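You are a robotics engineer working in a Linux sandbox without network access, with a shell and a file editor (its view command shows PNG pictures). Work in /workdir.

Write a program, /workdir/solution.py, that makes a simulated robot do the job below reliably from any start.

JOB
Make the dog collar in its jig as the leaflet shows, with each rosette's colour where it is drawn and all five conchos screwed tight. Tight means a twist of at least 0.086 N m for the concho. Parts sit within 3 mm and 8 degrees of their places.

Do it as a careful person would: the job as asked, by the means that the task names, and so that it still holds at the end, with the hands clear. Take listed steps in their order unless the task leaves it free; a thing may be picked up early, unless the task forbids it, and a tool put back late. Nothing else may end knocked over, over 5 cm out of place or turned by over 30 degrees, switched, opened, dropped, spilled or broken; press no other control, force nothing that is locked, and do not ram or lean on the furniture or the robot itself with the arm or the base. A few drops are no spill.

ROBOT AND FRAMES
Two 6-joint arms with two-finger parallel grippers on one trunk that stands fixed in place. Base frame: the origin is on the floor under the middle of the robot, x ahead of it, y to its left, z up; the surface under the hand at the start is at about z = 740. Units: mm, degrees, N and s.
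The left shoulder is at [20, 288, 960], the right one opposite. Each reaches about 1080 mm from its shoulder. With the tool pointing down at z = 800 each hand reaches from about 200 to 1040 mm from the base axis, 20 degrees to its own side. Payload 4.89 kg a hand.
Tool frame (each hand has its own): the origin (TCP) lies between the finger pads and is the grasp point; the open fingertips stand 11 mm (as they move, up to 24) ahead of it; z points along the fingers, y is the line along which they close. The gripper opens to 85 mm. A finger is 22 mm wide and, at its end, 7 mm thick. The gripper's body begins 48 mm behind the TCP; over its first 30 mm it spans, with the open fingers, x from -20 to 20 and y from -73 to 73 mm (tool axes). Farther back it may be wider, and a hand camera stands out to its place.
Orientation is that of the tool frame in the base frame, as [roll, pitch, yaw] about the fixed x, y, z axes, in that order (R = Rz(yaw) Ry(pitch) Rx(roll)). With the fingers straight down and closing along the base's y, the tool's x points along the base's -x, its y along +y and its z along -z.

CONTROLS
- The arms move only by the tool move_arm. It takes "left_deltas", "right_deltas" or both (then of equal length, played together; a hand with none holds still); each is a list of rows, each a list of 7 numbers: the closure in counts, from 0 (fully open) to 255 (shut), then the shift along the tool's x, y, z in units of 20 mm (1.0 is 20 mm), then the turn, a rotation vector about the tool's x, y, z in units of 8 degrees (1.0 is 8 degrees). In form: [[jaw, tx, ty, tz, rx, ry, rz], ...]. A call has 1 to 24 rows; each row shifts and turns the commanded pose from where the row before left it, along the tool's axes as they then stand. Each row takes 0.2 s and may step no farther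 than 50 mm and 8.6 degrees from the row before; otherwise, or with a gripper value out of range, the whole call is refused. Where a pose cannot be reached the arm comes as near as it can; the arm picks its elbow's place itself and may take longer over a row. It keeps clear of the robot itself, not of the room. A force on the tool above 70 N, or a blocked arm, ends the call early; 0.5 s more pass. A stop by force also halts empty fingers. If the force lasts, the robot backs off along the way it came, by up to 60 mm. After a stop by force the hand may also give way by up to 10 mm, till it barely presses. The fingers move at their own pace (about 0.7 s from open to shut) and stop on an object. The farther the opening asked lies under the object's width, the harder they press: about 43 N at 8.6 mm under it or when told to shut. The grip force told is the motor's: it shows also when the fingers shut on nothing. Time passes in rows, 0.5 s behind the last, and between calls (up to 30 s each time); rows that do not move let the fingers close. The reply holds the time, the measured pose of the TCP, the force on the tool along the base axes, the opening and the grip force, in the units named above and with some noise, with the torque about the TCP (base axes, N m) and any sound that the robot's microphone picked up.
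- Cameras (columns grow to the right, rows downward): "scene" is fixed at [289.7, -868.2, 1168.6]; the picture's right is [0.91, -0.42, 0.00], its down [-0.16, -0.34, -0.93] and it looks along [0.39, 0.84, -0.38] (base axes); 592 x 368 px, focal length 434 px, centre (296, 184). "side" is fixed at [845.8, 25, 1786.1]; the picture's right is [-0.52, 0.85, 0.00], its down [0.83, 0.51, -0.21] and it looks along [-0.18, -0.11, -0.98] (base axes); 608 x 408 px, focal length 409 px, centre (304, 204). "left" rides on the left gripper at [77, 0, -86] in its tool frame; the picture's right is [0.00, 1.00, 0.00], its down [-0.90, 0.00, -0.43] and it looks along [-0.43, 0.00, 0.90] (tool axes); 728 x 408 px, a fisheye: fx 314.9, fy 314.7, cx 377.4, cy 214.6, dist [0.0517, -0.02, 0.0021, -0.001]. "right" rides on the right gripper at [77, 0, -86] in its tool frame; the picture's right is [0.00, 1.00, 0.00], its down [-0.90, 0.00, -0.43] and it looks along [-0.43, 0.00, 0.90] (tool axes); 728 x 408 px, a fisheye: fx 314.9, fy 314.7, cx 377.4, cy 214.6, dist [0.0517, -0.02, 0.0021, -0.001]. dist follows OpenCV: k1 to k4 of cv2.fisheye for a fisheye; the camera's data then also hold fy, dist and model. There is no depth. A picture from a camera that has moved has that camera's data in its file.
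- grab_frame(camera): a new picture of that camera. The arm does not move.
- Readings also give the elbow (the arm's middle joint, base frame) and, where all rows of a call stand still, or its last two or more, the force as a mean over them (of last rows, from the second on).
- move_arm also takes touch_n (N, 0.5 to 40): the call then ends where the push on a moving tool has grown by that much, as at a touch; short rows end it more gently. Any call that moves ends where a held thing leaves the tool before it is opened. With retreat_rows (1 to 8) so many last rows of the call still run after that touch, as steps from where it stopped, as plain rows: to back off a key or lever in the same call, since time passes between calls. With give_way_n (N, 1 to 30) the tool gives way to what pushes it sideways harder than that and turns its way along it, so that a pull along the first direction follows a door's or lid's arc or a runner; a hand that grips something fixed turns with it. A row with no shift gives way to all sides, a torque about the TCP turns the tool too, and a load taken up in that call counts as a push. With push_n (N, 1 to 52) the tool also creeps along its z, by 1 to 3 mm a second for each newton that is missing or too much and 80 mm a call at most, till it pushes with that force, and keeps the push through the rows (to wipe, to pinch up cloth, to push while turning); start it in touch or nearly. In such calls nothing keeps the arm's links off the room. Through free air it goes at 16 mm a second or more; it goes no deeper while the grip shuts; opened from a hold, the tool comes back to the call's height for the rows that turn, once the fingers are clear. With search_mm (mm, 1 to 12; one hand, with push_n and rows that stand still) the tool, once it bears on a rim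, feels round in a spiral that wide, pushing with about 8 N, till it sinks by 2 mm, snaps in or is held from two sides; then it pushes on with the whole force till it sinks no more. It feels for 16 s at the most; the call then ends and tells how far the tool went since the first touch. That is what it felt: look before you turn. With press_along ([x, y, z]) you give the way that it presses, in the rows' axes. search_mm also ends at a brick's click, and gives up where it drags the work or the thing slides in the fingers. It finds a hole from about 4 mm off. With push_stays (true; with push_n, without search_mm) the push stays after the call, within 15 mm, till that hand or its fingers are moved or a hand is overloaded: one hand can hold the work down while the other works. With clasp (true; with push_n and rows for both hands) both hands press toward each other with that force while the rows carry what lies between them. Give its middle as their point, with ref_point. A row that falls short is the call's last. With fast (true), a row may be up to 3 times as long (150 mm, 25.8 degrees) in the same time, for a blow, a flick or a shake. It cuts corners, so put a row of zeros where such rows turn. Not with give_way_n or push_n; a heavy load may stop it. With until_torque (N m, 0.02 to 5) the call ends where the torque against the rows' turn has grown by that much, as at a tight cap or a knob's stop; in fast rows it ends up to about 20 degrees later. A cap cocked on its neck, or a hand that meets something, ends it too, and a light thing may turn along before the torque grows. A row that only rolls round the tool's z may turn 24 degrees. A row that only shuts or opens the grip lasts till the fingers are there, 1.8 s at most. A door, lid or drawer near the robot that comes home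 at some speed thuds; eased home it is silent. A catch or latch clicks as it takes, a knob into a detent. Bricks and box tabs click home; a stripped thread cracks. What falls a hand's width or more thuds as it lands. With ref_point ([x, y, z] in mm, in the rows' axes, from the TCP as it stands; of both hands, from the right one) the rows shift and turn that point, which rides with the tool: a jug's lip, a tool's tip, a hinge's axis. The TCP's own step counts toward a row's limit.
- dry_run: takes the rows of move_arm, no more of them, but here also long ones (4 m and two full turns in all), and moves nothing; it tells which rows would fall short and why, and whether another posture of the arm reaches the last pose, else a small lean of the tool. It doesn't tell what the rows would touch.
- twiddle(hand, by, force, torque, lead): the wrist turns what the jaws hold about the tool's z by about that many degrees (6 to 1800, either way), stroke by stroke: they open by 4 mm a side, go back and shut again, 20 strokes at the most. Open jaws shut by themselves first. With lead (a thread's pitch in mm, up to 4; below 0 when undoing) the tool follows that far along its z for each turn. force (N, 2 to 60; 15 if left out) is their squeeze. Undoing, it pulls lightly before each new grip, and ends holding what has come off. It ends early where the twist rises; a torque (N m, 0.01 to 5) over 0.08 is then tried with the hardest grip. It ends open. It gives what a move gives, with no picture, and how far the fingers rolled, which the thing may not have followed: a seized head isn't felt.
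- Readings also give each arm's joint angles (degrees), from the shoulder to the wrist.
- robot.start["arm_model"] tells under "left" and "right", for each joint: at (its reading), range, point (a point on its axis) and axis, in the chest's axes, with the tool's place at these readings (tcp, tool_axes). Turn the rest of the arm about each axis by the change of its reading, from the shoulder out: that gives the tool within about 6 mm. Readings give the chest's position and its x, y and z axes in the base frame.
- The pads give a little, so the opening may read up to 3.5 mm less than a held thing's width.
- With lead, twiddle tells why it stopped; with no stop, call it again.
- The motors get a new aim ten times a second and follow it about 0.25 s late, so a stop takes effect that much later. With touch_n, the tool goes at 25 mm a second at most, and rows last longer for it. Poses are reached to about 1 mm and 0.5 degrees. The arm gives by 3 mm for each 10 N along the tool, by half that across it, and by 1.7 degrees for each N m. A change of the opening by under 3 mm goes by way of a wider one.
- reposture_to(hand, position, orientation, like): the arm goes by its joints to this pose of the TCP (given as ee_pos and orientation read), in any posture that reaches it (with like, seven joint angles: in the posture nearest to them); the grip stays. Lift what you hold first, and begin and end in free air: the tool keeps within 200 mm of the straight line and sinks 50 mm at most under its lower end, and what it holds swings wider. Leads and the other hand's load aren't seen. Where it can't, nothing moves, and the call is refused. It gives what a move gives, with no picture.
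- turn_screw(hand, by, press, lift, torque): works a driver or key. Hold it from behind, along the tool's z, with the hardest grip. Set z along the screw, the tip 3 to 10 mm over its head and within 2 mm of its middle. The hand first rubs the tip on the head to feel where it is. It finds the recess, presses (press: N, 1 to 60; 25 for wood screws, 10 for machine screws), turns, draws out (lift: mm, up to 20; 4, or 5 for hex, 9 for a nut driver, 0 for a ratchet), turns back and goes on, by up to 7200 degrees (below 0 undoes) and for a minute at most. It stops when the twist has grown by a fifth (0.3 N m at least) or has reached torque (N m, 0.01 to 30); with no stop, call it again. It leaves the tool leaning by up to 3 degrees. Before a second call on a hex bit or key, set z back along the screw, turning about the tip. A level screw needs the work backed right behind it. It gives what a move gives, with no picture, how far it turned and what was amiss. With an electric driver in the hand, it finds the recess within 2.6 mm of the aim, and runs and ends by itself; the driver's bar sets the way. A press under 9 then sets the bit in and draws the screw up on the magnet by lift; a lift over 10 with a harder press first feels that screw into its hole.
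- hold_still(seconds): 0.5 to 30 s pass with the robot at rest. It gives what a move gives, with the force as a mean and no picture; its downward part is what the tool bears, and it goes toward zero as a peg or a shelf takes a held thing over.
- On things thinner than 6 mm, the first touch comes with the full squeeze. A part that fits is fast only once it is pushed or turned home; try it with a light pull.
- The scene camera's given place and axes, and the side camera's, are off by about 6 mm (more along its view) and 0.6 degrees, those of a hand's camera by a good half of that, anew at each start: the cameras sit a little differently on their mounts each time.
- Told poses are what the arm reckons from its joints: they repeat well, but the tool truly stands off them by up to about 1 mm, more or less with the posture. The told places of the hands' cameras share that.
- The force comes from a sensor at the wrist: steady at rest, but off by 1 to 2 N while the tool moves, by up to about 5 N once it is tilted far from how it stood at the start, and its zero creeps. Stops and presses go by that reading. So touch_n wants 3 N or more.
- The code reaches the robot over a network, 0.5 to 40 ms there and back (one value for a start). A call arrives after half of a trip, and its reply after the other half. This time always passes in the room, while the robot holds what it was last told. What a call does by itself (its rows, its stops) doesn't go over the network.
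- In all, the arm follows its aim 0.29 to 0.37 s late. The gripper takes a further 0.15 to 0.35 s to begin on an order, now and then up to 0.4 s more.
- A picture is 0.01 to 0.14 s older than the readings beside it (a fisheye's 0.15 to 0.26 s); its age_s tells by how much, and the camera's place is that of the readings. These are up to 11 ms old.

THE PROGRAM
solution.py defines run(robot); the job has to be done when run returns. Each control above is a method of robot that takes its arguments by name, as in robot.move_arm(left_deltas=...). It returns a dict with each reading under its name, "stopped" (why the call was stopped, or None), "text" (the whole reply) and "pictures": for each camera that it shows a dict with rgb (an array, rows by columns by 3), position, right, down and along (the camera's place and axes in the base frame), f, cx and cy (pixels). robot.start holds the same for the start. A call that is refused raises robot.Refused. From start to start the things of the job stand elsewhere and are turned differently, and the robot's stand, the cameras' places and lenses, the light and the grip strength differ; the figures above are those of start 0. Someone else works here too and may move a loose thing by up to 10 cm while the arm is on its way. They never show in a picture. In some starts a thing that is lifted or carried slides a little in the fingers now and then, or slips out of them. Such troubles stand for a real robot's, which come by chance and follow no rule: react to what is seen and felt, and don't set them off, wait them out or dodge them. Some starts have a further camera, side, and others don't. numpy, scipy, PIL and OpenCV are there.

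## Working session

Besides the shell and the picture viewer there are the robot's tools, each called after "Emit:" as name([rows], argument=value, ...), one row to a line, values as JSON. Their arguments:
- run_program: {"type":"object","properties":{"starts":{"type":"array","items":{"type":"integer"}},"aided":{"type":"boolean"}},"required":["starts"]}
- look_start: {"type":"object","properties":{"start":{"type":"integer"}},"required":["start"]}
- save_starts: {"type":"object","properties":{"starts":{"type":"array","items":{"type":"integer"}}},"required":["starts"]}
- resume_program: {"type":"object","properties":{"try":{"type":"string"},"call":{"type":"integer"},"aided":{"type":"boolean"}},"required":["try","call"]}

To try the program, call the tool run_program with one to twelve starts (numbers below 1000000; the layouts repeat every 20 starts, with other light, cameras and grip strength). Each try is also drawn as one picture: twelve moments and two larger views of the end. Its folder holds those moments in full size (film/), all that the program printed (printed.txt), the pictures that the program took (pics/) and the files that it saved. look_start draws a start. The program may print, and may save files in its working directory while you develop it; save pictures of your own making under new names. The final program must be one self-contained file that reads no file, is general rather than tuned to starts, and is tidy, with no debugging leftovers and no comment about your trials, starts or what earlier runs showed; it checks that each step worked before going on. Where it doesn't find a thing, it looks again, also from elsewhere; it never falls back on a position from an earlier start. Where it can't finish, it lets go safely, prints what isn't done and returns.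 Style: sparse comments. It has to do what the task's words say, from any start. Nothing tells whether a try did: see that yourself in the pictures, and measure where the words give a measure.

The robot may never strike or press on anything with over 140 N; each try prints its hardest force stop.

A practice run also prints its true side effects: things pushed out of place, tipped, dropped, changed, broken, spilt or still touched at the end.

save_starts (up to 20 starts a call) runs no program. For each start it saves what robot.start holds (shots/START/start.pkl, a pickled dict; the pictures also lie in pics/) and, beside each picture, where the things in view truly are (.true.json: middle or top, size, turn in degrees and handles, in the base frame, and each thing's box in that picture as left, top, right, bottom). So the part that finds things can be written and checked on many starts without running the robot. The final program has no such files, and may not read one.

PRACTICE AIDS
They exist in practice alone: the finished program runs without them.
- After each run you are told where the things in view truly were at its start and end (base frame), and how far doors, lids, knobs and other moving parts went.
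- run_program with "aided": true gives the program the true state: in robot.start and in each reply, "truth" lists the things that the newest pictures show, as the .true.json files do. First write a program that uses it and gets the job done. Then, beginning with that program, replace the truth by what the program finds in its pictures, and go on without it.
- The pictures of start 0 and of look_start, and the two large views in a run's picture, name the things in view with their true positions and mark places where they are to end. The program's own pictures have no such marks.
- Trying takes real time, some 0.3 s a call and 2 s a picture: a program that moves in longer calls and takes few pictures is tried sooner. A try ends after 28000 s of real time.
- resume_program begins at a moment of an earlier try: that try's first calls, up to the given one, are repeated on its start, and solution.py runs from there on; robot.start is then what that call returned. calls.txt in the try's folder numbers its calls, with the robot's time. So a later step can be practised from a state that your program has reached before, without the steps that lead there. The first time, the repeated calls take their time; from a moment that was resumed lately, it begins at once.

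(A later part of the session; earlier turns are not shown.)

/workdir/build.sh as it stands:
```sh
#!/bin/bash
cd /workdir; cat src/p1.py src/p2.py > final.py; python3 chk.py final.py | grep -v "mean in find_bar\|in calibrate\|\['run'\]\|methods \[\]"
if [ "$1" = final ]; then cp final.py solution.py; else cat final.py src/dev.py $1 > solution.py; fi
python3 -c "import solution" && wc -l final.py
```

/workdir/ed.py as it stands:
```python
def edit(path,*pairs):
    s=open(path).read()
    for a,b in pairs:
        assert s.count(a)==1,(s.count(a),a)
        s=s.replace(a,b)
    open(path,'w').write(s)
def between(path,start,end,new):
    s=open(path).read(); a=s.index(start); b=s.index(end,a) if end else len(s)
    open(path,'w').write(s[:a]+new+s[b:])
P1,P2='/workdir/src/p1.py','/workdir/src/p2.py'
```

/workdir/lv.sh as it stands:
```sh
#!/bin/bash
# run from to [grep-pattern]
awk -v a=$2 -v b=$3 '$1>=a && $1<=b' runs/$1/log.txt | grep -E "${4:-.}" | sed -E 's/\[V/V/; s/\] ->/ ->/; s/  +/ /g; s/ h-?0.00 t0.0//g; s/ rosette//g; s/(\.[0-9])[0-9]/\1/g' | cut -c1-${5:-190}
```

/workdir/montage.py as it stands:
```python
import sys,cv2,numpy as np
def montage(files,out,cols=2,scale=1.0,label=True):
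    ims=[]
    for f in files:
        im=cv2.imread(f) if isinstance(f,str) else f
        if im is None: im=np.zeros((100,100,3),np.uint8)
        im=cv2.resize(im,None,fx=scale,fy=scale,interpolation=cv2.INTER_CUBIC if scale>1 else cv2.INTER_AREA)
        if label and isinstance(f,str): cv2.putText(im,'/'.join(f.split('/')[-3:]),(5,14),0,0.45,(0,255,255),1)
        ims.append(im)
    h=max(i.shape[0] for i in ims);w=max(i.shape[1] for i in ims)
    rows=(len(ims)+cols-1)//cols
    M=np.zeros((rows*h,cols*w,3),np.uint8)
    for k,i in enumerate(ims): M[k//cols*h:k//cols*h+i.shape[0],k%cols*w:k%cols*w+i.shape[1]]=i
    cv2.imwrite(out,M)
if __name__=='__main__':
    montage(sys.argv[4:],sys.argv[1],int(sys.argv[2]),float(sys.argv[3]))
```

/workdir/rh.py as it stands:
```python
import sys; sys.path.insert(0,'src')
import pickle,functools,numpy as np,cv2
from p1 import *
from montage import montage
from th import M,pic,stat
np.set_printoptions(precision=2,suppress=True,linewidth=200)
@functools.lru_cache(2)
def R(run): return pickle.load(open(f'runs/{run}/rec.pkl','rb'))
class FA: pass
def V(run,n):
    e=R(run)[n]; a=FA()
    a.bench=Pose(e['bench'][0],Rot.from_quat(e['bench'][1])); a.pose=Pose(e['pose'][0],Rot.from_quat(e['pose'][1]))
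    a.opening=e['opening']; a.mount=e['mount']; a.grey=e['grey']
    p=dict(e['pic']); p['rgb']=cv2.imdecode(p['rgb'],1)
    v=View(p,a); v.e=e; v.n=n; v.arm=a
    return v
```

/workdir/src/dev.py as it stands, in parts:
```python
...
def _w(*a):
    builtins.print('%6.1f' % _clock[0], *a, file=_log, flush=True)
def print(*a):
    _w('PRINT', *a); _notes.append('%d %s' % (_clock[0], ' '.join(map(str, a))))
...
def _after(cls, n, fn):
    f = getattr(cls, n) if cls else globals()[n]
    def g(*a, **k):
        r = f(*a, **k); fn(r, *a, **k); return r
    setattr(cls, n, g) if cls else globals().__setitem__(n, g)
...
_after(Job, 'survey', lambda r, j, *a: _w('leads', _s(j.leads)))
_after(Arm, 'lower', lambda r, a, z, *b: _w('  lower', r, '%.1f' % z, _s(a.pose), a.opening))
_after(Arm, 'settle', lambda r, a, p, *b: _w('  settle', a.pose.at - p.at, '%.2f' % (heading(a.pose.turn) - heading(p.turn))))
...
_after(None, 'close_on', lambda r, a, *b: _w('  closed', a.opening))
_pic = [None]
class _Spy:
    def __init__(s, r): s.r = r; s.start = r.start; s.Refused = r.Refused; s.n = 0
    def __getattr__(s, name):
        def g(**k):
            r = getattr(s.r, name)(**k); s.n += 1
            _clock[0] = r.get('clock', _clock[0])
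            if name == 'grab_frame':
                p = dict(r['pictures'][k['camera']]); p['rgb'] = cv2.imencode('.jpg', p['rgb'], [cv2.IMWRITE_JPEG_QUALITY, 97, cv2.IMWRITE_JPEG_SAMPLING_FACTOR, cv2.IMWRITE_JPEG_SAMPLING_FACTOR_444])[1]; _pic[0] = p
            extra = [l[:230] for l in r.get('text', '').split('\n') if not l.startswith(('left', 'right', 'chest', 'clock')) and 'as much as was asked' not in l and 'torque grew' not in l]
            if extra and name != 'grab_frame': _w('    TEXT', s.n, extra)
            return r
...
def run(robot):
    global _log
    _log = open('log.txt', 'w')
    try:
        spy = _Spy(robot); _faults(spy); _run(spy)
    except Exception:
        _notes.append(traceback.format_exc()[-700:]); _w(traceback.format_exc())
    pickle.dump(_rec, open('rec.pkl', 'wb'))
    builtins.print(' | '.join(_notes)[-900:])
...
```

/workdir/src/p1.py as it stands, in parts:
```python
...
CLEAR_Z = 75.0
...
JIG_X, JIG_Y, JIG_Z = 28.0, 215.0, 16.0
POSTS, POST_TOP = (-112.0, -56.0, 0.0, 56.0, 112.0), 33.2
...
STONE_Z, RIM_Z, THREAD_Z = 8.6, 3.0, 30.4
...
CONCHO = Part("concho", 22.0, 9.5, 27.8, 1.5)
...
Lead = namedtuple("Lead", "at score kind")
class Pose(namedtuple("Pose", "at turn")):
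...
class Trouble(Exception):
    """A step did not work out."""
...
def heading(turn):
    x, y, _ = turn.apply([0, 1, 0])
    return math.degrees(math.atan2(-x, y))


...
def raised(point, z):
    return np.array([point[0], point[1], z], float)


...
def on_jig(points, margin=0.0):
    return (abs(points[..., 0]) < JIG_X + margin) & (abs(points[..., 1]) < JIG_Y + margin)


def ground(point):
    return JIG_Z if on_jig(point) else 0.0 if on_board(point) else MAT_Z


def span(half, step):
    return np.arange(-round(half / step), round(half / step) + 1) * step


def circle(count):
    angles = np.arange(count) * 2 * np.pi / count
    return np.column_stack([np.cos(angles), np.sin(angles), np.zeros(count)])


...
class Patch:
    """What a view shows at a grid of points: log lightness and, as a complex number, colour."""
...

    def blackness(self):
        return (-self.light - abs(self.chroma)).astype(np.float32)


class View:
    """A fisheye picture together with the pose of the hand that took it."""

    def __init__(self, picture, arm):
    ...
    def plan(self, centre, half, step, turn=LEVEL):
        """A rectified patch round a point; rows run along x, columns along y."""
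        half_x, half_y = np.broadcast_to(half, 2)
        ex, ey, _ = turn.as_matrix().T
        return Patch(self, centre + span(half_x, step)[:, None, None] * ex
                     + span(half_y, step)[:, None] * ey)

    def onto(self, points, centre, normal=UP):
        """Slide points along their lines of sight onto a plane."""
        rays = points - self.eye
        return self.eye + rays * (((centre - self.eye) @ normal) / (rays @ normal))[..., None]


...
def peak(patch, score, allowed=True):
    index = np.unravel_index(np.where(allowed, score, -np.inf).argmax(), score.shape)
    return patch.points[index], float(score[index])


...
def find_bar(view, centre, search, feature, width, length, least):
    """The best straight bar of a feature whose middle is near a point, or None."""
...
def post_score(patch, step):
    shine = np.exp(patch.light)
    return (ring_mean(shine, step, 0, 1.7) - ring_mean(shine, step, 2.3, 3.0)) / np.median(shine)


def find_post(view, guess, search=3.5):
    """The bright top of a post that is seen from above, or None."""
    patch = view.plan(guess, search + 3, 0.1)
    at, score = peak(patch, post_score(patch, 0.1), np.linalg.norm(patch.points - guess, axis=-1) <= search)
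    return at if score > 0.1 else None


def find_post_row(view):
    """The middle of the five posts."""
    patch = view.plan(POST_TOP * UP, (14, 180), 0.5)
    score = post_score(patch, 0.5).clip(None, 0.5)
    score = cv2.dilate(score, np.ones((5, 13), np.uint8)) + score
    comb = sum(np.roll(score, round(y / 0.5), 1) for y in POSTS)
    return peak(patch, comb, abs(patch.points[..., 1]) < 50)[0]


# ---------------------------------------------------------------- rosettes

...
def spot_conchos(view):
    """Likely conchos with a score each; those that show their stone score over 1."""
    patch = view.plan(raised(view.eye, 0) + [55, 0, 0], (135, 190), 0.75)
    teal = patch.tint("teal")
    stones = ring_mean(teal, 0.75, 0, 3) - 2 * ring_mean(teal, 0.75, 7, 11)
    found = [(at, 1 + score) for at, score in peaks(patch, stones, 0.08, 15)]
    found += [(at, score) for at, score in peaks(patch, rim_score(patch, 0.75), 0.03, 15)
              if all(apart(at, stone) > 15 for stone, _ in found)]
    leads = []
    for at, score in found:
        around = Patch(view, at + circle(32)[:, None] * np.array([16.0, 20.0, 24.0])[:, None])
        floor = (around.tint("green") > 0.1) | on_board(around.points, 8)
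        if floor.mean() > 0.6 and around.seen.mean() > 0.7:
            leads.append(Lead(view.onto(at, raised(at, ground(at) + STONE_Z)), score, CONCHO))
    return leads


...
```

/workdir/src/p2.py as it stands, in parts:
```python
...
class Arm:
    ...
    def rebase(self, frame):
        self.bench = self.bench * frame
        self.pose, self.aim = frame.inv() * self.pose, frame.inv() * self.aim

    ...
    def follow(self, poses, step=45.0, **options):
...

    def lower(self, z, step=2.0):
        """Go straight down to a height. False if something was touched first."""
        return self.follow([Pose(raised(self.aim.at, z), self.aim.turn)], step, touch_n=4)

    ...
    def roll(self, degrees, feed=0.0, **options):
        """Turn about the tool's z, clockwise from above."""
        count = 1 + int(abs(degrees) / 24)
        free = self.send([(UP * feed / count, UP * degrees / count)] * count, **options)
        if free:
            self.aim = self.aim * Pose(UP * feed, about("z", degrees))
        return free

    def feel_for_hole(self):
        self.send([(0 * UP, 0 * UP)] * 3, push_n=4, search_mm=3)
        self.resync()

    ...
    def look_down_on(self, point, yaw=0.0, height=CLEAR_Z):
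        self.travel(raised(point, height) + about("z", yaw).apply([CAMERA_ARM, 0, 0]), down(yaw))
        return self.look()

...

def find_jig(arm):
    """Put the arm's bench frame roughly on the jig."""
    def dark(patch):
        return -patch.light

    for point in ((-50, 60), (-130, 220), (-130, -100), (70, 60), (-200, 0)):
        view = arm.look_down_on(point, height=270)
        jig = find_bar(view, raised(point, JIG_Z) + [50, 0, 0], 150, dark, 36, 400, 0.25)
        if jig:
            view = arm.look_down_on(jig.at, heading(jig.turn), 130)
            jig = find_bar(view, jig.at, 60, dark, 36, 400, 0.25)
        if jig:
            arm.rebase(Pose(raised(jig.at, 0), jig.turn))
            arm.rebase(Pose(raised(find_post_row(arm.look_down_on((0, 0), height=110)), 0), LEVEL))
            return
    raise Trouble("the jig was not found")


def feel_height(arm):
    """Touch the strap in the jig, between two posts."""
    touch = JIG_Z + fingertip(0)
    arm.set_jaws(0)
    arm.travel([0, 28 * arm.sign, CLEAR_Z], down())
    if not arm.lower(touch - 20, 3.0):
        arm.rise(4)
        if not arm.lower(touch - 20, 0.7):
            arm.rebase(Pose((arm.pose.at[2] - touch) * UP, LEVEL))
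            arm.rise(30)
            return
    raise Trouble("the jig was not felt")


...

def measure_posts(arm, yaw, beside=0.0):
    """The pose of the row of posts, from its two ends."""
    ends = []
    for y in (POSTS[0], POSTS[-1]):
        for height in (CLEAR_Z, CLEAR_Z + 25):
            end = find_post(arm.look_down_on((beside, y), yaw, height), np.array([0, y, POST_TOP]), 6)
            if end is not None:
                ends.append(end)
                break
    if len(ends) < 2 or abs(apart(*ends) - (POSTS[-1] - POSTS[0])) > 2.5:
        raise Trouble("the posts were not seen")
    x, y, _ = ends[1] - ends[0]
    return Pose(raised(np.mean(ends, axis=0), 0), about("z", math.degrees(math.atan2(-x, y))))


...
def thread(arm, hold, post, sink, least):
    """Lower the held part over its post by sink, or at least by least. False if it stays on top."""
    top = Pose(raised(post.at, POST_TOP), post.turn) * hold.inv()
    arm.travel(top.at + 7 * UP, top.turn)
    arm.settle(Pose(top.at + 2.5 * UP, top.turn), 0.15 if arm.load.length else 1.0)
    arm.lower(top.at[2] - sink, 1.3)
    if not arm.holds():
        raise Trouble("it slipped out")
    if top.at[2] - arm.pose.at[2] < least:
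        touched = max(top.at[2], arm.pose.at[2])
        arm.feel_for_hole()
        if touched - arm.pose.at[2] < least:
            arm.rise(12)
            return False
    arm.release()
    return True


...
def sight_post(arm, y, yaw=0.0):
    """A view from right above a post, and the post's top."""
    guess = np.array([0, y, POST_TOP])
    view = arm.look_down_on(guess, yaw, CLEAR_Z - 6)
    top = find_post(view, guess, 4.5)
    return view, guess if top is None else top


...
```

```bash
cd /workdir && python3 - <<'E'
from ed import *
between(P1,'def find_post_row(view):','# ---------------------------------------------------------------- rosettes','''def find_post_row(view, jig):
    """The middle of the five posts, near that of the jig."""
    patch = view.plan(raised(jig.at, POST_TOP), (14, 190), 0.5, jig.turn)
    score = post_score(patch, 0.5)
    spread = cv2.dilate(score, np.ones((7, 17), np.uint8))
    comb = np.sort([np.roll(spread, round(y / 0.5), 1) for y in POSTS], axis=0)
    return peak(patch, comb[0] + comb[1] + score / 10, abs(span(190, 0.5)) < 70)[0]


''')
edit(P1,('''    def blackness(self):
        return (-self.light - abs(self.chroma)).astype(np.float32)
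''','''    def blackness(self):
        return (-self.light - abs(self.chroma)).astype(np.float32)

    def between_rails(self):
        """Low on narrow bright lines, such as the sides of the jig."""
        return -cv2.morphologyEx(self.light, cv2.MORPH_TOPHAT, np.ones((11, 11), np.uint8))
'''))
between(P2,'def find_jig(arm):','def feel_height','''def find_jig(arm):
    """Put the arm's bench frame on the jig."""
    for point in ((-100, 60), (-190, 220), (-190, -100), (20, 220), (20, -100)):
        view = arm.look_down_on(point, height=290)
        jig = find_bar(view, raised(point, JIG_Z) + [100, 0, 0], 170, Patch.between_rails, 36, 400, 0.09)
        if jig:
            view = arm.look_down_on(jig.at, heading(jig.turn), 130)
            jig = find_bar(view, jig.at, 70, Patch.between_rails, 36, 400, 0.09)
        if jig:
            arm.rebase(Pose(raised(find_post_row(view, jig), 0), jig.turn))
            arm.rebase(measure_posts(arm, 0, search=9))
            return
    raise Trouble("the jig was not found")


''')
edit(P2,('def measure_posts(arm, yaw, beside=0.0):','def measure_posts(arm, yaw, beside=0.0, search=6.0):'),
('np.array([0, y, POST_TOP]), 6)\n            if end','np.array([0, y, POST_TOP]), search)\n            if end'),
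('''    def lower(self, z, step=2.0):
        """Go straight down to a height. False if something was touched first."""
        return self.follow([Pose(raised(self.aim.at, z), self.aim.turn)], step, touch_n=4)''','''    def lower(self, z, step=2.0, force=4.0):
        """Go straight down to a height. False if something was touched first."""
        return self.follow([Pose(raised(self.aim.at, z), self.aim.turn)], step, touch_n=force)'''),
('arm.lower(top.at[2] - sink, 1.3)','arm.lower(top.at[2] - sink, 1.3, 4 if arm.load is CONCHO else 9)'),
('search_mm=3','search_mm=2'),
('''    view = arm.look_down_on(guess, yaw, CLEAR_Z - 6)
    top = find_post(view, guess, 4.5)
    return view, guess if top is None else top
''','''    for height, search in ((CLEAR_Z - 6, 4.5), (CLEAR_Z + 15, 8)):
        view = arm.look_down_on(guess, yaw, height)
        top = find_post(view, guess, search)
        if top is not None:
            return view, top
    raise Trouble("the post was not seen")
'''))
E
cat > t1.py <<'E'
from rh import *
for r in ('013_start29','013_start22'):
  for n,e in enumerate(R(r)):
    if 'survey' in e['by'] and e['t']>690:
        v=V(r,n)
        for l in spot_conchos(v):
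            if l.score>1:
                p=Patch(v,l.at+circle(24)[:,None]*np.array([6.,7.5,9.])[:,None])
                print(n,l.at.round(),round(l.score,2),on_jig(l.at),np.percentile(abs(p.chroma),[25,50,75]))
E
python3 t1.py | awk '{print}' | head -70; cat shots/0/pics/*left*.true.json | head -c 700
```

```text
93 [-100. -225.   -3.] 1.53 False [0.04 0.05 0.07]
93 [-46.   5.   9.] 1.35 False [0.06 0.07 0.08]
93 [   6. -121.   25.] 1.34 True [0.29 0.38 0.59]
93 [-3. 74. 25.] 1.29 True [0.07 0.25 0.52]
93 [ 3. 38. 25.] 1.29 True [0.14 0.33 0.45]
93 [ -0. -75.  25.] 1.28 True [0.04 0.28 0.53]
93 [ -2. -39.  25.] 1.27 True [0.05 0.23 0.47]
93 [   9. -107.   25.] 1.27 True [0.32 0.37 0.63]
93 [-17.  61.  25.] 1.21 True [0.29 0.33 0.42]
93 [-16.  47.  25.] 1.18 True [0.25 0.31 0.33]
93 [-15. -66.  25.] 1.17 True [0.23 0.25 0.39]
93 [-16. -49.  25.] 1.16 True [0.24 0.27 0.38]
93 [13. 46. 25.] 1.14 True [0.22 0.27 0.74]
94 [-101. -224.   -3.] 1.22 False [0.06 0.07 0.08]
97 [ 53. 201.   9.] 1.81 False [0.04 0.07 0.09]
97 [-46.   2.   9.] 1.55 False [0.06 0.07 0.09]
97 [ 0. 72. 25.] 1.39 True [0.05 0.36 0.62]
97 [  1. -40.  25.] 1.35 True [0.12 0.39 0.51]
97 [ 12. -47.  25.] 1.33 True [0.31 0.33 0.65]
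97 [ 10. 115.  25.] 1.29 True [0.34 0.39 0.67]
97 [12. 65. 25.] 1.28 True [0.28 0.31 0.81]
97 [-18.  55.  25.] 1.28 True [0.34 0.36 0.44]
97 [-0. 37. 25.] 1.27 True [0.04 0.31 0.62]
97 [-17. -51.  25.] 1.27 True [0.3  0.33 0.42]
97 [  6. 101.  25.] 1.24 True [0.35 0.45 0.6 ]
97 [ -3. -76.  25.] 1.21 True [0.08 0.32 0.68]
97 [-16. -65.  25.] 1.2 True [0.29 0.32 0.55]
97 [ -3. 121.  25.] 1.1 True [0.3  0.37 0.47]
98 [ 54. 200.   9.] 1.86 False [0.03 0.07 0.12]
98 [ 32. 414.  -3.] 1.78 False [0.06 0.09 0.13]
98 [-93. 314.  -3.] 1.31 False [0.06 0.09 0.11]
111 [  2. -74.  25.] 1.44 True [0.09 0.43 0.65]
111 [-16.  63.  25.] 1.32 True [0.32 0.35 0.52]
111 [ 3. 39. 25.] 1.3 True [0.16 0.36 0.5 ]
111 [ -2. -38.  25.] 1.3 True [0.06 0.3  0.51]
111 [   6. -121.   25.] 1.28 True [0.32 0.4  0.61]
111 [-2. 75. 25.] 1.27 True [0.07 0.35 0.66]
111 [   9. -108.   25.] 1.26 True [0.3  0.36 0.65]
111 [-16. -49.  25.] 1.25 True [0.27 0.28 0.41]
111 [14. 47. 25.] 1.24 True [0.18 0.21 0.74]
111 [ 13. -66.  25.] 1.24 True [0.24 0.27 0.93]
111 [-14. -66.  25.] 1.23 True [0.26 0.34 0.44]
111 [-16.  49.  25.] 1.23 True [0.26 0.31 0.34]
113 [ 216. -247.   -3.] 1.8 False [0.05 0.07 0.11]
114 [ 216. -248.   -3.] 1.94 False [0.05 0.11 0.17]
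114 [ 238. -119.   -3.] 1.85 False [0.05 0.06 0.08]
114 [215.   1.  -3.] 1.81 False [0.05 0.07 0.09]
115 [ -2. -74.  25.] 1.38 True [0.09 0.33 0.63]
115 [-1. 74. 25.] 1.38 True [0.05 0.33 0.65]
115 [ 0. 38. 25.] 1.35 True [0.04 0.28 0.72]
115 [-15. -64.  25.] 1.29 True [0.16 0.34 0.6 ]
115 [ 14. -46.  25.] 1.28 True [0.12 0.28 0.65]
115 [-16. -50.  25.] 1.28 True [0.18 0.26 0.4 ]
115 [  7. 120.  25.] 1.28 True [0.33 0.41 0.71]
115 [  1. -38.  25.] 1.26 True [0.06 0.3  0.45]
115 [  6. 103.  25.] 1.26 True [0.33 0.42 0.64]
115 [-15.  47.  25.] 1.26 True [0.25 0.28 0.47]
115 [-15.  64.  25.] 1.25 True [0.28 0.3  0.44]
115 [14. 66. 25.] 1.21 True [0.14 0.22 0.95]
115 [16. 48. 25.] 1.14 True [0.1  0.12 0.95]
115 [ 15. -64.  25.] 1.1 True [0.1  0.15 1.04]
117 [195. 264.  -3.] 1.56 False [0.06 0.07 0.09]
118 [193. 265.  -3.] 1.86 False [0.06 0.08 0.11]
118 [215.   0.  -3.] 1.78 False [0.06 0.08 0.1 ]
{"time_s": 0.0, "things": [{"name": "face strap", "centre": [720.0, -45.0, 764.0], "size": [290.0, 28.0, 4.0], "yaw": -90.0, "tilt": 0, "foot_top_z": [762.0, 765.0], "box": [188, 232, 355, 251]}, {"name": "inlay strip", "centre": [780.0, -45.0, 763.0], "size": [276.0, 15.0, 2.0], "yaw": -90.0, "tilt": 0, "foot_top_z": [762.0, 764.0], "box": [201, 265, 351, 278]}, {"name": "large rosette", "centre": [750.0, 285.0, 763.0], "size": [40.0, 40.0, 4.0], "yaw": -90.0, "tilt": 0, "foot_top_z": [761.0, 764.0], "box": [454, 247, 478, 268]}, {"name": "large rosette", "centre": [675.0, -305.0, 763.0], "size": [40.0, 40.0, 4.0], "yaw": -90.0, "tilt": 0, "foot_top_z": [761.0, 764.0], "box": [127, 206, 144
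```

```bash
cd /workdir && python3 - <<'E'
from ed import *
edit(P1,('''        if floor.mean() > 0.6 and around.seen.mean() > 0.7:
            leads.append(Lead(view.onto(at, raised(at, ground(at) + STONE_Z)), score, CONCHO))
''','''        metal = Patch(view, at + circle(24)[:, None] * np.array([6.5, 8.0, 9.5])[:, None])
        at = view.onto(at, raised(at, ground(at) + STONE_Z))
        rosette = on_jig(at, 10) and np.percentile(abs(metal.chroma), 75) > 0.25
        if floor.mean() > 0.6 and around.seen.mean() > 0.7 and not rosette:
            leads.append(Lead(at, score, CONCHO))
'''))
edit('src/dev.py',('''            extra = [l''','''            if r.get('truth') and name == 'grab_frame': _truth(r['truth'])
            extra = [l'''),('_pic = [None]\n','''_pic = [None]; _known = {}
def _truth(T):
    out = []
    for t in (T['things'] if isinstance(T, dict) else T):
        if 'centre' not in t: continue
        c = np.array(t['centre']); old = _known.setdefault(t['name'], [])
        k = min(range(len(old)), key=lambda i: np.linalg.norm(old[i][0] - c), default=None)
        if k is not None and np.linalg.norm(old[k][0] - c) < 9:
            o = old[k]
            if np.linalg.norm(o[0] - c) < 1.5 and (abs(o[1] - t.get('yaw', 0)) < 3 or t['name'] == 'concho') and abs(o[2] - t.get('tilt', 0)) < 3: continue
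            del old[k]
        old.append((c, t.get('yaw', 0), t.get('tilt', 0)))
        out.append('%s%s y%d t%d' % (t['name'][:5], (c - _org[0]).round().astype(int).tolist(), t.get('yaw', 0), t.get('tilt', 0)))
    if out: _w('TRUTH', ' '.join(out).replace(', ', ','))
_org = [np.zeros(3)]
'''),('''    _log = open('log.txt', 'w')
''','''    _log = open('log.txt', 'w')
    T = robot.start.get('truth') or []
    for t in (T['things'] if isinstance(T, dict) else T):
        if t['name'] == 'face strap': _org[0] = np.array(t['centre']) - [85, 0, 12]
'''),("_after(Arm, 'lower', lambda r, a, z, *b:","_after(Arm, 'lower', lambda r, a, z, *b, **k:"))
E
cat > t1.py <<'E'
from rh import *
for r in ('013_start29','013_start22'):
  for n,e in enumerate(R(r)):
    if 'survey' in e['by'] and e['t']>690:
        v=V(r,n); print(n,[(l.at[:2].round().tolist(),round(l.score,2)) for l in spot_conchos(v)])
E
python3 t1.py; ./build.sh
```

```text
93 [([-100.0, -225.0], 1.53), ([-46.0, 5.0], 1.35)]
94 [([-101.0, -224.0], 1.22)]
95 []
96 []
97 [([53.0, 201.0], 1.81), ([-46.0, 2.0], 1.55)]
98 [([54.0, 200.0], 1.86), ([32.0, 414.0], 1.78), ([-93.0, 314.0], 1.31)]
99 []
100 []
111 []
112 [([-26.0, -168.0], 0.04)]
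113 [([216.0, -247.0], 1.8)]
114 [([216.0, -248.0], 1.94), ([238.0, -119.0], 1.85), ([215.0, 1.0], 1.81)]
115 [([-97.0, 143.0], 0.27)]
116 [([-97.0, 143.0], 0.13), ([-32.0, 260.0], 0.06), ([39.0, 261.0], 0.06)]
117 [([195.0, 264.0], 1.56), ([115.0, 332.0], 0.04)]
118 [([193.0, 265.0], 1.86), ([215.0, 0.0], 1.78)]
unused local spread in find_post_row
1129 final.py
```

Emit:
run_program(starts=[0,4,8,10,12,18,1,3], aided=true)

```text
start 0: the program ran to its end; ended at 1321 s after 892 calls; force stops 0; side effects: none; picture: runs/014_start0/film.png
truly, at the start (base frame, mm): face strap middle [720.0, -45.0, 764.0], turned -90.0 degrees; inlay strip middle [780.0, -45.0, 763.0], turned -90.0 degrees; large rosette middle [750.0, 285.0, 763.0], turned -90.0 degrees; large rosette middle [675.0, -305.0, 763.0], turned -90.0 degrees; large rosette middle [605.0, 285.0, 763.0], turned -90.0 degrees; large rosette middle [675.0, -375.0, 763.0], turned -90.0 degrees; large rosette middle [675.0, 215.0, 763.0], turned -90.0 degrees; small rosette middle [605.0, -305.0, 762.0], turned -90.0 degrees; small rosette middle [605.0, 215.0, 762.0], turned -90.0 degrees; small rosette middle [750.0, -375.0, 762.0], turned -90.0 degrees; small rosette middle [675.0, 285.0, 762.0], turned -90.0 degrees; small rosette middle [605.0, -375.0, 762.0], turned -90.0 degrees; concho middle [837.0, 43.0, 745.0], turned 65.0 degrees; concho middle [845.0, -52.0, 745.0], turned -22.0 degrees; concho middle [808.0, 260.0, 757.0], turned 165.0 degrees; concho middle [902.0, -242.0, 745.0], turned 18.0 degrees
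truly, at the end (base frame, mm): face strap middle [636.0, -45.0, 770.0], turned -90.0 degrees; inlay strip middle [636.0, -45.0, 772.0], turned -90.0 degrees; large rosette middle [635.0, -45.0, 775.0], turned -89.0 degrees; large rosette middle [636.0, 11.0, 775.0], turned -89.0 degrees; large rosette middle [636.0, 67.0, 775.0], turned -89.0 degrees; large rosette middle [635.0, -102.0, 775.0], turned -89.0 degrees; large rosette middle [636.0, -157.0, 775.0], turned -89.0 degrees; small rosette middle [636.0, 67.0, 778.0], turned -95.0 degrees; small rosette middle [636.0, -45.0, 778.0], turned -97.0 degrees; small rosette middle [635.0, -102.0, 778.0], turned -89.0 degrees; small rosette middle [636.0, 11.0, 778.0], turned -133.0 degrees; small rosette middle [636.0, -157.0, 778.0], turned -89.0 degrees; concho middle [635.0, 67.0, 785.0], turned 57.0 degrees; concho middle [635.0, -45.0, 785.0], turned -176.0 degrees; concho middle [635.0, 11.0, 785.0], turned 148.0 degrees; concho middle [636.0, -157.0, 785.0], turned 7.0 degrees
1320 The collar is made.

start 4: the program ran to its end; ended at 1171 s after 815 calls; force stops 0; side effects: none; picture: runs/014_start4/film.png
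truly, at the start (base frame, mm): face strap middle [620.0, 55.0, 764.0], turned -90.0 degrees; inlay strip middle [680.0, 55.0, 763.0], turned -90.0 degrees; large rosette middle [650.0, 385.0, 763.0], turned -90.0 degrees; large rosette middle [575.0, -205.0, 763.0], turned -90.0 degrees; large rosette middle [505.0, 385.0, 763.0], turned -90.0 degrees; large rosette middle [575.0, -275.0, 763.0], turned -90.0 degrees; large rosette middle [575.0, 315.0, 763.0], turned -90.0 degrees; small rosette middle [505.0, -205.0, 762.0], turned -90.0 degrees; small rosette middle [505.0, 315.0, 762.0], turned -90.0 degrees; small rosette middle [650.0, -275.0, 762.0], turned -90.0 degrees; small rosette middle [575.0, 385.0, 762.0], turned -90.0 degrees; small rosette middle [505.0, -275.0, 762.0], turned -90.0 degrees; concho middle [410.0, 189.0, 745.0], turned -51.0 degrees; concho middle [739.0, 358.0, 745.0], turned -117.0 degrees; concho middle [683.0, 432.0, 751.0], turned -11.0 degrees; concho middle [626.0, -210.0, 757.0], turned -161.0 degrees
truly, at the end (base frame, mm): face strap middle [535.0, 55.0, 770.0], turned -90.0 degrees; inlay strip middle [535.0, 55.0, 772.0], turned -90.0 degrees; large rosette middle [536.0, 167.0, 775.0], turned -89.0 degrees; large rosette middle [535.0, 0.0, 775.0], turned -83.0 degrees; large rosette middle [536.0, -56.0, 775.0], turned -93.0 degrees; large rosette middle [536.0, 112.0, 775.0], turned -103.0 degrees; large rosette middle [536.0, 56.0, 775.0], turned -89.0 degrees; small rosette middle [536.0, 167.0, 778.0], turned -96.0 degrees; small rosette middle [536.0, 56.0, 778.0], turned -89.0 degrees; small rosette middle [535.0, 0.0, 778.0], turned -83.0 degrees; small rosette middle [535.0, 111.0, 778.0], turned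 -103.0 degrees; small rosette middle [535.0, -56.0, 778.0], turned -90.0 degrees; concho middle [535.0, 56.0, 785.0], turned -67.0 degrees; concho middle [535.0, 112.0, 785.0], turned -128.0 degrees; concho middle [536.0, 168.0, 785.0], turned -40.0 degrees; concho middle [535.0, 0.0, 785.0], turned -176.0 degrees
175 search | 221 search | 430 search | 1171 The collar is made.

start 8: the program ran to its end; ended at 1303 s after 915 calls; force stops 0; side effects: none; picture: runs/014_start8/film.png
truly, at the start (base frame, mm): face strap middle [620.0, 155.0, 764.0], turned -90.0 degrees; inlay strip middle [680.0, 155.0, 763.0], turned -90.0 degrees; large rosette middle [650.0, 485.0, 763.0], turned -90.0 degrees; large rosette middle [575.0, -105.0, 763.0], turned -90.0 degrees; large rosette middle [505.0, 485.0, 763.0], turned -90.0 degrees; large rosette middle [575.0, -175.0, 763.0], turned -90.0 degrees; large rosette middle [575.0, 415.0, 763.0], turned -90.0 degrees; small rosette middle [505.0, -105.0, 762.0], turned -90.0 degrees; small rosette middle [505.0, 415.0, 762.0], turned -90.0 degrees; small rosette middle [650.0, -175.0, 762.0], turned -90.0 degrees; small rosette middle [575.0, 485.0, 762.0], turned -90.0 degrees; small rosette middle [505.0, -175.0, 762.0], turned -90.0 degrees; concho middle [569.0, 542.0, 745.0], turned -171.0 degrees; concho middle [428.0, 192.0, 745.0], turned 14.0 degrees; concho middle [707.0, 490.0, 757.0], turned 32.0 degrees; concho middle [620.0, -94.0, 757.0], turned 86.0 degrees
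truly, at the end (base frame, mm): face strap middle [535.0, 154.0, 770.0], turned -90.0 degrees; inlay strip middle [536.0, 154.0, 772.0], turned -90.0 degrees; large rosette middle [536.0, 154.0, 775.0], turned -92.0 degrees; large rosette middle [536.0, 210.0, 775.0], turned -89.0 degrees; large rosette middle [535.0, 266.0, 775.0], turned -100.0 degrees; large rosette middle [535.0, 98.0, 775.0], turned -88.0 degrees; large rosette middle [535.0, 42.0, 775.0], turned -91.0 degrees; small rosette middle [535.0, 266.0, 778.0], turned -104.0 degrees; small rosette middle [536.0, 210.0, 778.0], turned -90.0 degrees; small rosette middle [535.0, 98.0, 778.0], turned -90.0 degrees; small rosette middle [536.0, 154.0, 778.0], turned -88.0 degrees; small rosette middle [535.0, 42.0, 778.0], turned -87.0 degrees; concho middle [535.0, 210.0, 785.0], turned -90.0 degrees; concho middle [535.0, 154.0, 785.0], turned 5.0 degrees; concho middle [535.0, 266.0, 785.0], turned 11.0 degrees; concho middle [535.0, 42.0, 785.0], turned 96.0 degrees
736 search | 843 search | 936 concho 3: it slipped out | 1302 The collar is made.

start 10: the program ran to its end; ended at 1495 s after 1061 calls; force stops 0; side effects: none; picture: runs/014_start10/film.png
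truly, at the start (base frame, mm): face strap middle [570.0, 55.0, 764.0], turned -90.0 degrees; inlay strip middle [630.0, 55.0, 763.0], turned -90.0 degrees; large rosette middle [600.0, 385.0, 763.0], turned -90.0 degrees; large rosette middle [525.0, -205.0, 763.0], turned -90.0 degrees; large rosette middle [455.0, 385.0, 763.0], turned -90.0 degrees; large rosette middle [525.0, -275.0, 763.0], turned -90.0 degrees; large rosette middle [525.0, 315.0, 763.0], turned -90.0 degrees; small rosette middle [455.0, -205.0, 762.0], turned -90.0 degrees; small rosette middle [455.0, 315.0, 762.0], turned -90.0 degrees; small rosette middle [600.0, -275.0, 762.0], turned -90.0 degrees; small rosette middle [525.0, 385.0, 762.0], turned -90.0 degrees; small rosette middle [455.0, -275.0, 762.0], turned -90.0 degrees; concho middle [691.0, 110.0, 745.0], turned -70.0 degrees; concho middle [364.0, -46.0, 745.0], turned 153.0 degrees; concho middle [708.0, 258.0, 745.0], turned 101.0 degrees; concho middle [679.0, -357.0, 745.0], turned 56.0 degrees
truly, at the end (base frame, mm): face strap middle [486.0, 53.0, 770.0], turned -90.0 degrees; inlay strip middle [486.0, 53.0, 772.0], turned -90.0 degrees; large rosette middle [485.0, 165.0, 775.0], turned -88.0 degrees; large rosette middle [485.0, 109.0, 775.0], turned -89.0 degrees; large rosette middle [485.0, -59.0, 775.0], turned -88.0 degrees; large rosette middle [485.0, -3.0, 775.0], turned -89.0 degrees; large rosette middle [485.0, 53.0, 775.0], turned -87.0 degrees; small rosette middle [485.0, 165.0, 778.0], turned -88.0 degrees; small rosette middle [485.0, 53.0, 778.0], turned -94.0 degrees; small rosette middle [485.0, -3.0, 778.0], turned -89.0 degrees; small rosette middle [485.0, 109.0, 778.0], turned -88.0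 degrees; small rosette middle [484.0, -59.0, 778.0], turned -62.0 degrees; concho middle [485.0, 109.0, 785.0], turned 99.0 degrees; concho middle [485.0, 53.0, 785.0], turned 140.0 degrees; concho middle [485.0, 165.0, 785.0], turned 95.0 degrees; concho middle [485.0, -59.0, 785.0], turned 55.0 degrees
1189 concho 5: the fingers found no room beside the concho | 1245 concho 5: the fingers found no room beside the concho | 1495 The collar is made.

start 12: the program ran to its end; ended at 1148 s after 822 calls; force stops 0; side effects: none; picture: runs/014_start12/film.png
truly, at the start (base frame, mm): face strap middle [570.0, 155.0, 764.0], turned -90.0 degrees; inlay strip middle [630.0, 155.0, 763.0], turned -90.0 degrees; large rosette middle [600.0, 485.0, 763.0], turned -90.0 degrees; large rosette middle [525.0, -105.0, 763.0], turned -90.0 degrees; large rosette middle [455.0, 485.0, 763.0], turned -90.0 degrees; large rosette middle [525.0, -175.0, 763.0], turned -90.0 degrees; large rosette middle [525.0, 415.0, 763.0], turned -90.0 degrees; small rosette middle [455.0, -105.0, 762.0], turned -90.0 degrees; small rosette middle [455.0, 415.0, 762.0], turned -90.0 degrees; small rosette middle [600.0, -175.0, 762.0], turned -90.0 degrees; small rosette middle [525.0, 485.0, 762.0], turned -90.0 degrees; small rosette middle [455.0, -175.0, 762.0], turned -90.0 degrees; concho middle [689.0, 241.0, 745.0], turned -28.0 degrees; concho middle [690.0, 419.0, 745.0], turned -33.0 degrees; concho middle [430.0, 108.0, 757.0], turned -88.0 degrees; concho middle [693.0, -42.0, 745.0], turned 103.0 degrees
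truly, at the end (base frame, mm): face strap middle [485.0, 154.0, 770.0], turned -90.0 degrees; inlay strip middle [485.0, 153.0, 772.0], turned -90.0 degrees; large rosette middle [485.0, 266.0, 775.0], turned -90.0 degrees; large rosette middle [485.0, 98.0, 775.0], turned -92.0 degrees; large rosette middle [485.0, 42.0, 775.0], turned -89.0 degrees; large rosette middle [486.0, 210.0, 775.0], turned -92.0 degrees; large rosette middle [485.0, 154.0, 775.0], turned -89.0 degrees; small rosette middle [486.0, 266.0, 778.0], turned -93.0 degrees; small rosette middle [486.0, 154.0, 778.0], turned -93.0 degrees; small rosette middle [485.0, 98.0, 778.0], turned -92.0 degrees; small rosette middle [486.0, 210.0, 778.0], turned -114.0 degrees; small rosette middle [484.0, 42.0, 778.0], turned -93.0 degrees; concho middle [485.0, 210.0, 785.0], turned -39.0 degrees; concho middle [485.0, 266.0, 785.0], turned -47.0 degrees; concho middle [485.0, 154.0, 785.0], turned -104.0 degrees; concho middle [485.0, 42.0, 785.0], turned 91.0 degrees
1148 The collar is made.

start 18: the program ran to its end; ended at 1244 s after 857 calls; force stops 0; side effects: none; picture: runs/014_start18/film.png
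truly, at the start (base frame, mm): face strap middle [620.0, 105.0, 764.0], turned -90.0 degrees; inlay strip middle [680.0, 105.0, 763.0], turned -90.0 degrees; large rosette middle [650.0, 435.0, 763.0], turned -90.0 degrees; large rosette middle [575.0, -155.0, 763.0], turned -90.0 degrees; large rosette middle [505.0, 435.0, 763.0], turned -90.0 degrees; large rosette middle [575.0, -225.0, 763.0], turned -90.0 degrees; large rosette middle [575.0, 365.0, 763.0], turned -90.0 degrees; small rosette middle [505.0, -155.0, 762.0], turned -90.0 degrees; small rosette middle [505.0, 365.0, 762.0], turned -90.0 degrees; small rosette middle [650.0, -225.0, 762.0], turned -90.0 degrees; small rosette middle [575.0, 435.0, 762.0], turned -90.0 degrees; small rosette middle [505.0, -225.0, 762.0], turned -90.0 degrees; concho middle [745.0, 284.0, 745.0], turned -170.0 degrees; concho middle [460.0, 532.0, 745.0], turned -60.0 degrees; concho middle [741.0, 466.0, 745.0], turned -79.0 degrees; concho middle [721.0, -164.0, 751.0], turned 180.0 degrees
truly, at the end (base frame, mm): face strap middle [535.0, 104.0, 770.0], turned -90.0 degrees; inlay strip middle [535.0, 104.0, 772.0], turned -90.0 degrees; large rosette middle [536.0, 216.0, 775.0], turned -101.0 degrees; large rosette middle [536.0, 160.0, 775.0], turned -87.0 degrees; large rosette middle [535.0, 104.0, 775.0], turned -86.0 degrees; large rosette middle [536.0, 48.0, 775.0], turned -150.0 degrees; large rosette middle [535.0, -8.0, 775.0], turned -88.0 degrees; small rosette middle [536.0, 216.0, 778.0], turned -101.0 degrees; small rosette middle [536.0, 160.0, 778.0], turned -96.0 degrees; small rosette middle [536.0, 48.0, 778.0], turned -96.0 degrees; small rosette middle [535.0, 104.0, 778.0],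 turned -87.0 degrees; small rosette middle [536.0, -8.0, 778.0], turned -111.0 degrees; concho middle [535.0, 160.0, 785.0], turned 178.0 degrees; concho middle [535.0, 48.0, 785.0], turned -127.0 degrees; concho middle [536.0, 216.0, 785.0], turned -88.0 degrees; concho middle [535.0, -8.0, 785.0], turned -106.0 degrees
711 search | 1244 The collar is made.

start 1: the program ran to its end; ended at 1131 s after 812 calls; force stops 0; side effects: none; picture: runs/014_start1/film.png
truly, at the start (base frame, mm): face strap middle [670.0, 105.0, 764.0], turned -90.0 degrees; inlay strip middle [730.0, 105.0, 763.0], turned -90.0 degrees; large rosette middle [700.0, 435.0, 763.0], turned -90.0 degrees; large rosette middle [625.0, -155.0, 763.0], turned -90.0 degrees; large rosette middle [555.0, 435.0, 763.0], turned -90.0 degrees; large rosette middle [625.0, -225.0, 763.0], turned -90.0 degrees; large rosette middle [625.0, 365.0, 763.0], turned -90.0 degrees; small rosette middle [555.0, -155.0, 762.0], turned -90.0 degrees; small rosette middle [555.0, 365.0, 762.0], turned -90.0 degrees; small rosette middle [700.0, -225.0, 762.0], turned -90.0 degrees; small rosette middle [625.0, 435.0, 762.0], turned -90.0 degrees; small rosette middle [555.0, -225.0, 762.0], turned -90.0 degrees; concho middle [496.0, 121.0, 745.0], turned 102.0 degrees; concho middle [797.0, 294.0, 745.0], turned 69.0 degrees; concho middle [473.0, 221.0, 745.0], turned -103.0 degrees; concho middle [494.0, -29.0, 745.0], turned -71.0 degrees
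truly, at the end (base frame, mm): face strap middle [585.0, 104.0, 770.0], turned -90.0 degrees; inlay strip middle [586.0, 104.0, 772.0], turned -90.0 degrees; large rosette middle [586.0, 216.0, 775.0], turned -90.0 degrees; large rosette middle [586.0, 160.0, 775.0], turned -90.0 degrees; large rosette middle [586.0, -8.0, 775.0], turned -92.0 degrees; large rosette middle [585.0, 48.0, 775.0], turned -93.0 degrees; large rosette middle [586.0, 104.0, 775.0], turned -90.0 degrees; small rosette middle [586.0, 216.0, 778.0], turned -90.0 degrees; small rosette middle [586.0, 104.0, 778.0], turned -91.0 degrees; small rosette middle [585.0, 48.0, 778.0], turned -93.0 degrees; small rosette middle [586.0, 161.0, 778.0], turned -110.0 degrees; small rosette middle [586.0, -7.0, 778.0], turned -109.0 degrees; concho middle [585.0, 104.0, 785.0], turned 84.0 degrees; concho middle [586.0, 216.0, 785.0], turned 54.0 degrees; concho middle [586.0, 160.0, 785.0], turned -120.0 degrees; concho middle [585.0, 48.0, 785.0], turned -90.0 degrees
979 search | 1131 The collar is made.

start 3: the program ran to its end; ended at 1096 s after 788 calls; force stops 0; side effects: none; picture: runs/014_start3/film.png
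truly, at the start (base frame, mm): face strap middle [670.0, 105.0, 764.0], turned -90.0 degrees; inlay strip middle [730.0, 105.0, 763.0], turned -90.0 degrees; large rosette middle [700.0, 435.0, 763.0], turned -90.0 degrees; large rosette middle [625.0, -155.0, 763.0], turned -90.0 degrees; large rosette middle [555.0, 435.0, 763.0], turned -90.0 degrees; large rosette middle [625.0, -225.0, 763.0], turned -90.0 degrees; large rosette middle [625.0, 365.0, 763.0], turned -90.0 degrees; small rosette middle [555.0, -155.0, 762.0], turned -90.0 degrees; small rosette middle [555.0, 365.0, 762.0], turned -90.0 degrees; small rosette middle [700.0, -225.0, 762.0], turned -90.0 degrees; small rosette middle [625.0, 435.0, 762.0], turned -90.0 degrees; small rosette middle [555.0, -225.0, 762.0], turned -90.0 degrees; concho middle [486.0, 271.0, 745.0], turned -110.0 degrees; concho middle [494.0, 384.0, 745.0], turned 24.0 degrees; concho middle [791.0, 298.0, 745.0], turned -122.0 degrees; concho middle [830.0, -189.0, 745.0], turned 179.0 degrees
truly, at the end (base frame, mm): face strap middle [586.0, 105.0, 770.0], turned -90.0 degrees; inlay strip middle [586.0, 104.0, 772.0], turned -90.0 degrees; large rosette middle [587.0, 217.0, 775.0], turned -89.0 degrees; large rosette middle [586.0, 161.0, 775.0], turned -89.0 degrees; large rosette middle [585.0, -7.0, 775.0], turned -88.0 degrees; large rosette middle [585.0, 49.0, 775.0], turned -90.0 degrees; large rosette middle [586.0, 105.0, 775.0], turned -90.0 degrees; small rosette middle [587.0, 217.0, 778.0], turned -101.0 degrees; small rosette middle [585.0, 105.0, 778.0], turned -95.0 degrees; small rosette middle [585.0, 49.0, 778.0], turned -90.0 degrees; small rosette middle [586.0, 161.0, 778.0], turned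 -104.0 degrees; small rosette middle [585.0, -7.0, 778.0], turned -99.0 degrees; concho middle [585.0, 105.0, 785.0], turned -128.0 degrees; concho middle [586.0, 161.0, 785.0], turned 14.0 degrees; concho middle [586.0, 217.0, 785.0], turned -134.0 degrees; concho middle [585.0, -7.0, 785.0], turned 164.0 degrees
1096 The collar is made.
```

```bash
cd /workdir && ls runs | tail -9 && ./lv.sh 014_start0 600 1400 "TRUTH|place_concho|tighten|SEARCH|lower False" 170 | head -60
```

```text
013_start29
014_start0
014_start1
014_start10
014_start12
014_start18
014_start3
014_start4
014_start8
 607.6 TRUTH small[0,56,26] y-113 t0
 633.1 TRUTH small[75,132,49] y-90 t1
 644.3 TRUTH small[1,113,26] y-91 t0
 708.1 TRUTH conch[77,113,49] y65 t0
 716.2 lower False 52.0 P([1.1, 111.7, 55.1] h-0.5 t0.2) 20.4
 717.5 place_concho [left P([0.3, 0.0, 24.8] h0.1 t0.1) 112.0 -> [ 0.4 112.3 33.2]
 774.4 tighten [left [ 0.4 112.3 54.5] -> True
 777.5 TRUTH small[0,113,26] y-95 t0 conch[0,113,33] y57 t0
 805.1 TRUTH conch[76,57,48] y159 t0
 811.1 lower False 52.1 P([0.6, 56.1, 55.2] h0.2 t0.2) 20.4
 812.4 place_concho [left P([-0.1, 0.0, 24.9] h0.1 t0.1) 56.0 -> [ 0. 56.4 33.2]
 869.4 tighten [left [ 0. 56.4 54.5] -> True
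 872.5 TRUTH small[1,57,26] y-133 t0 conch[0,57,33] y147 t0
 905.3 TRUTH conch[78,-112,49] y21 t1
 911.4 lower False 52.1 P([-0.4, -110.9, 55.2] h-0.0 t0.2) 20.4
 912.7 place_concho [right P([-0.3, 0.0, 24.9] h-0.0 t0.1) -112.0 -> [ -0.2 -111.3 33.2]
 972.2 tighten [right [ -0.2 -111.3 54.5] -> True
 975.3 TRUTH conch[0,-111,33] y7 t0
1012.2 lower False 52.3 P([1.2, -55.6, 55.3] h-0.0 t0.2) 20.4
1013.5 place_concho [right P([1.3, 0.0, 25.1] h0.0 t0.2) -56.0 -> [ -0.2 -55.8 33.2]
1071.7 tighten [right [ -0.2 -55.8 54.5] -> True
1105.9 lower False 20.1 P([95.1, -189.2, 26.4] h89.8 t0.4) 20.4
1114.3 lower False 23.2 P([94.4, -204.2, 25.9] h90.0 t35.0) 30.3
1122.0 lower False 16.4 P([95.5, -170.0, 38.0] h89.7 t55.1) 0.0
1131.3 TRUTH conch[94,-203,5] y63 t180
1154.8 lower False 21.3 P([94.4, -189.5, 27.1] h89.8 t0.2) 20.4
1163.0 lower False 23.2 P([95.4, -204.5, 25.8] h90.0 t35.0) 30.3
1173.4 lower False 16.3 P([95.2, -170.2, 24.8] h90.1 t54.9) 20.4
1182.9 TRUTH conch[95,-191,10] y-180 t88
1210.7 lower False 14.5 P([94.7, -175.3, 24.2] h90.1 t50.1) 20.4
1220.7 TRUTH conch[95,-188,5] y-158 t0
1240.9 TRUTH conch[77,1,48] y-158 t0
1250.9 lower False 52.7 P([0.5, -0.3, 55.7] h-0.3 t0.2) 20.4
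1252.2 place_concho [right P([0.5, 0.0, 25.5] h-0.0 t0.3) 0.0 -> [-0.1 -0.1 33.2]
1310.0 tighten [right [-0.1 -0.1 54.5] -> True
1313.1 TRUTH small[1,0,26] y-97 t0 conch[0,0,33] y-176 t0
```

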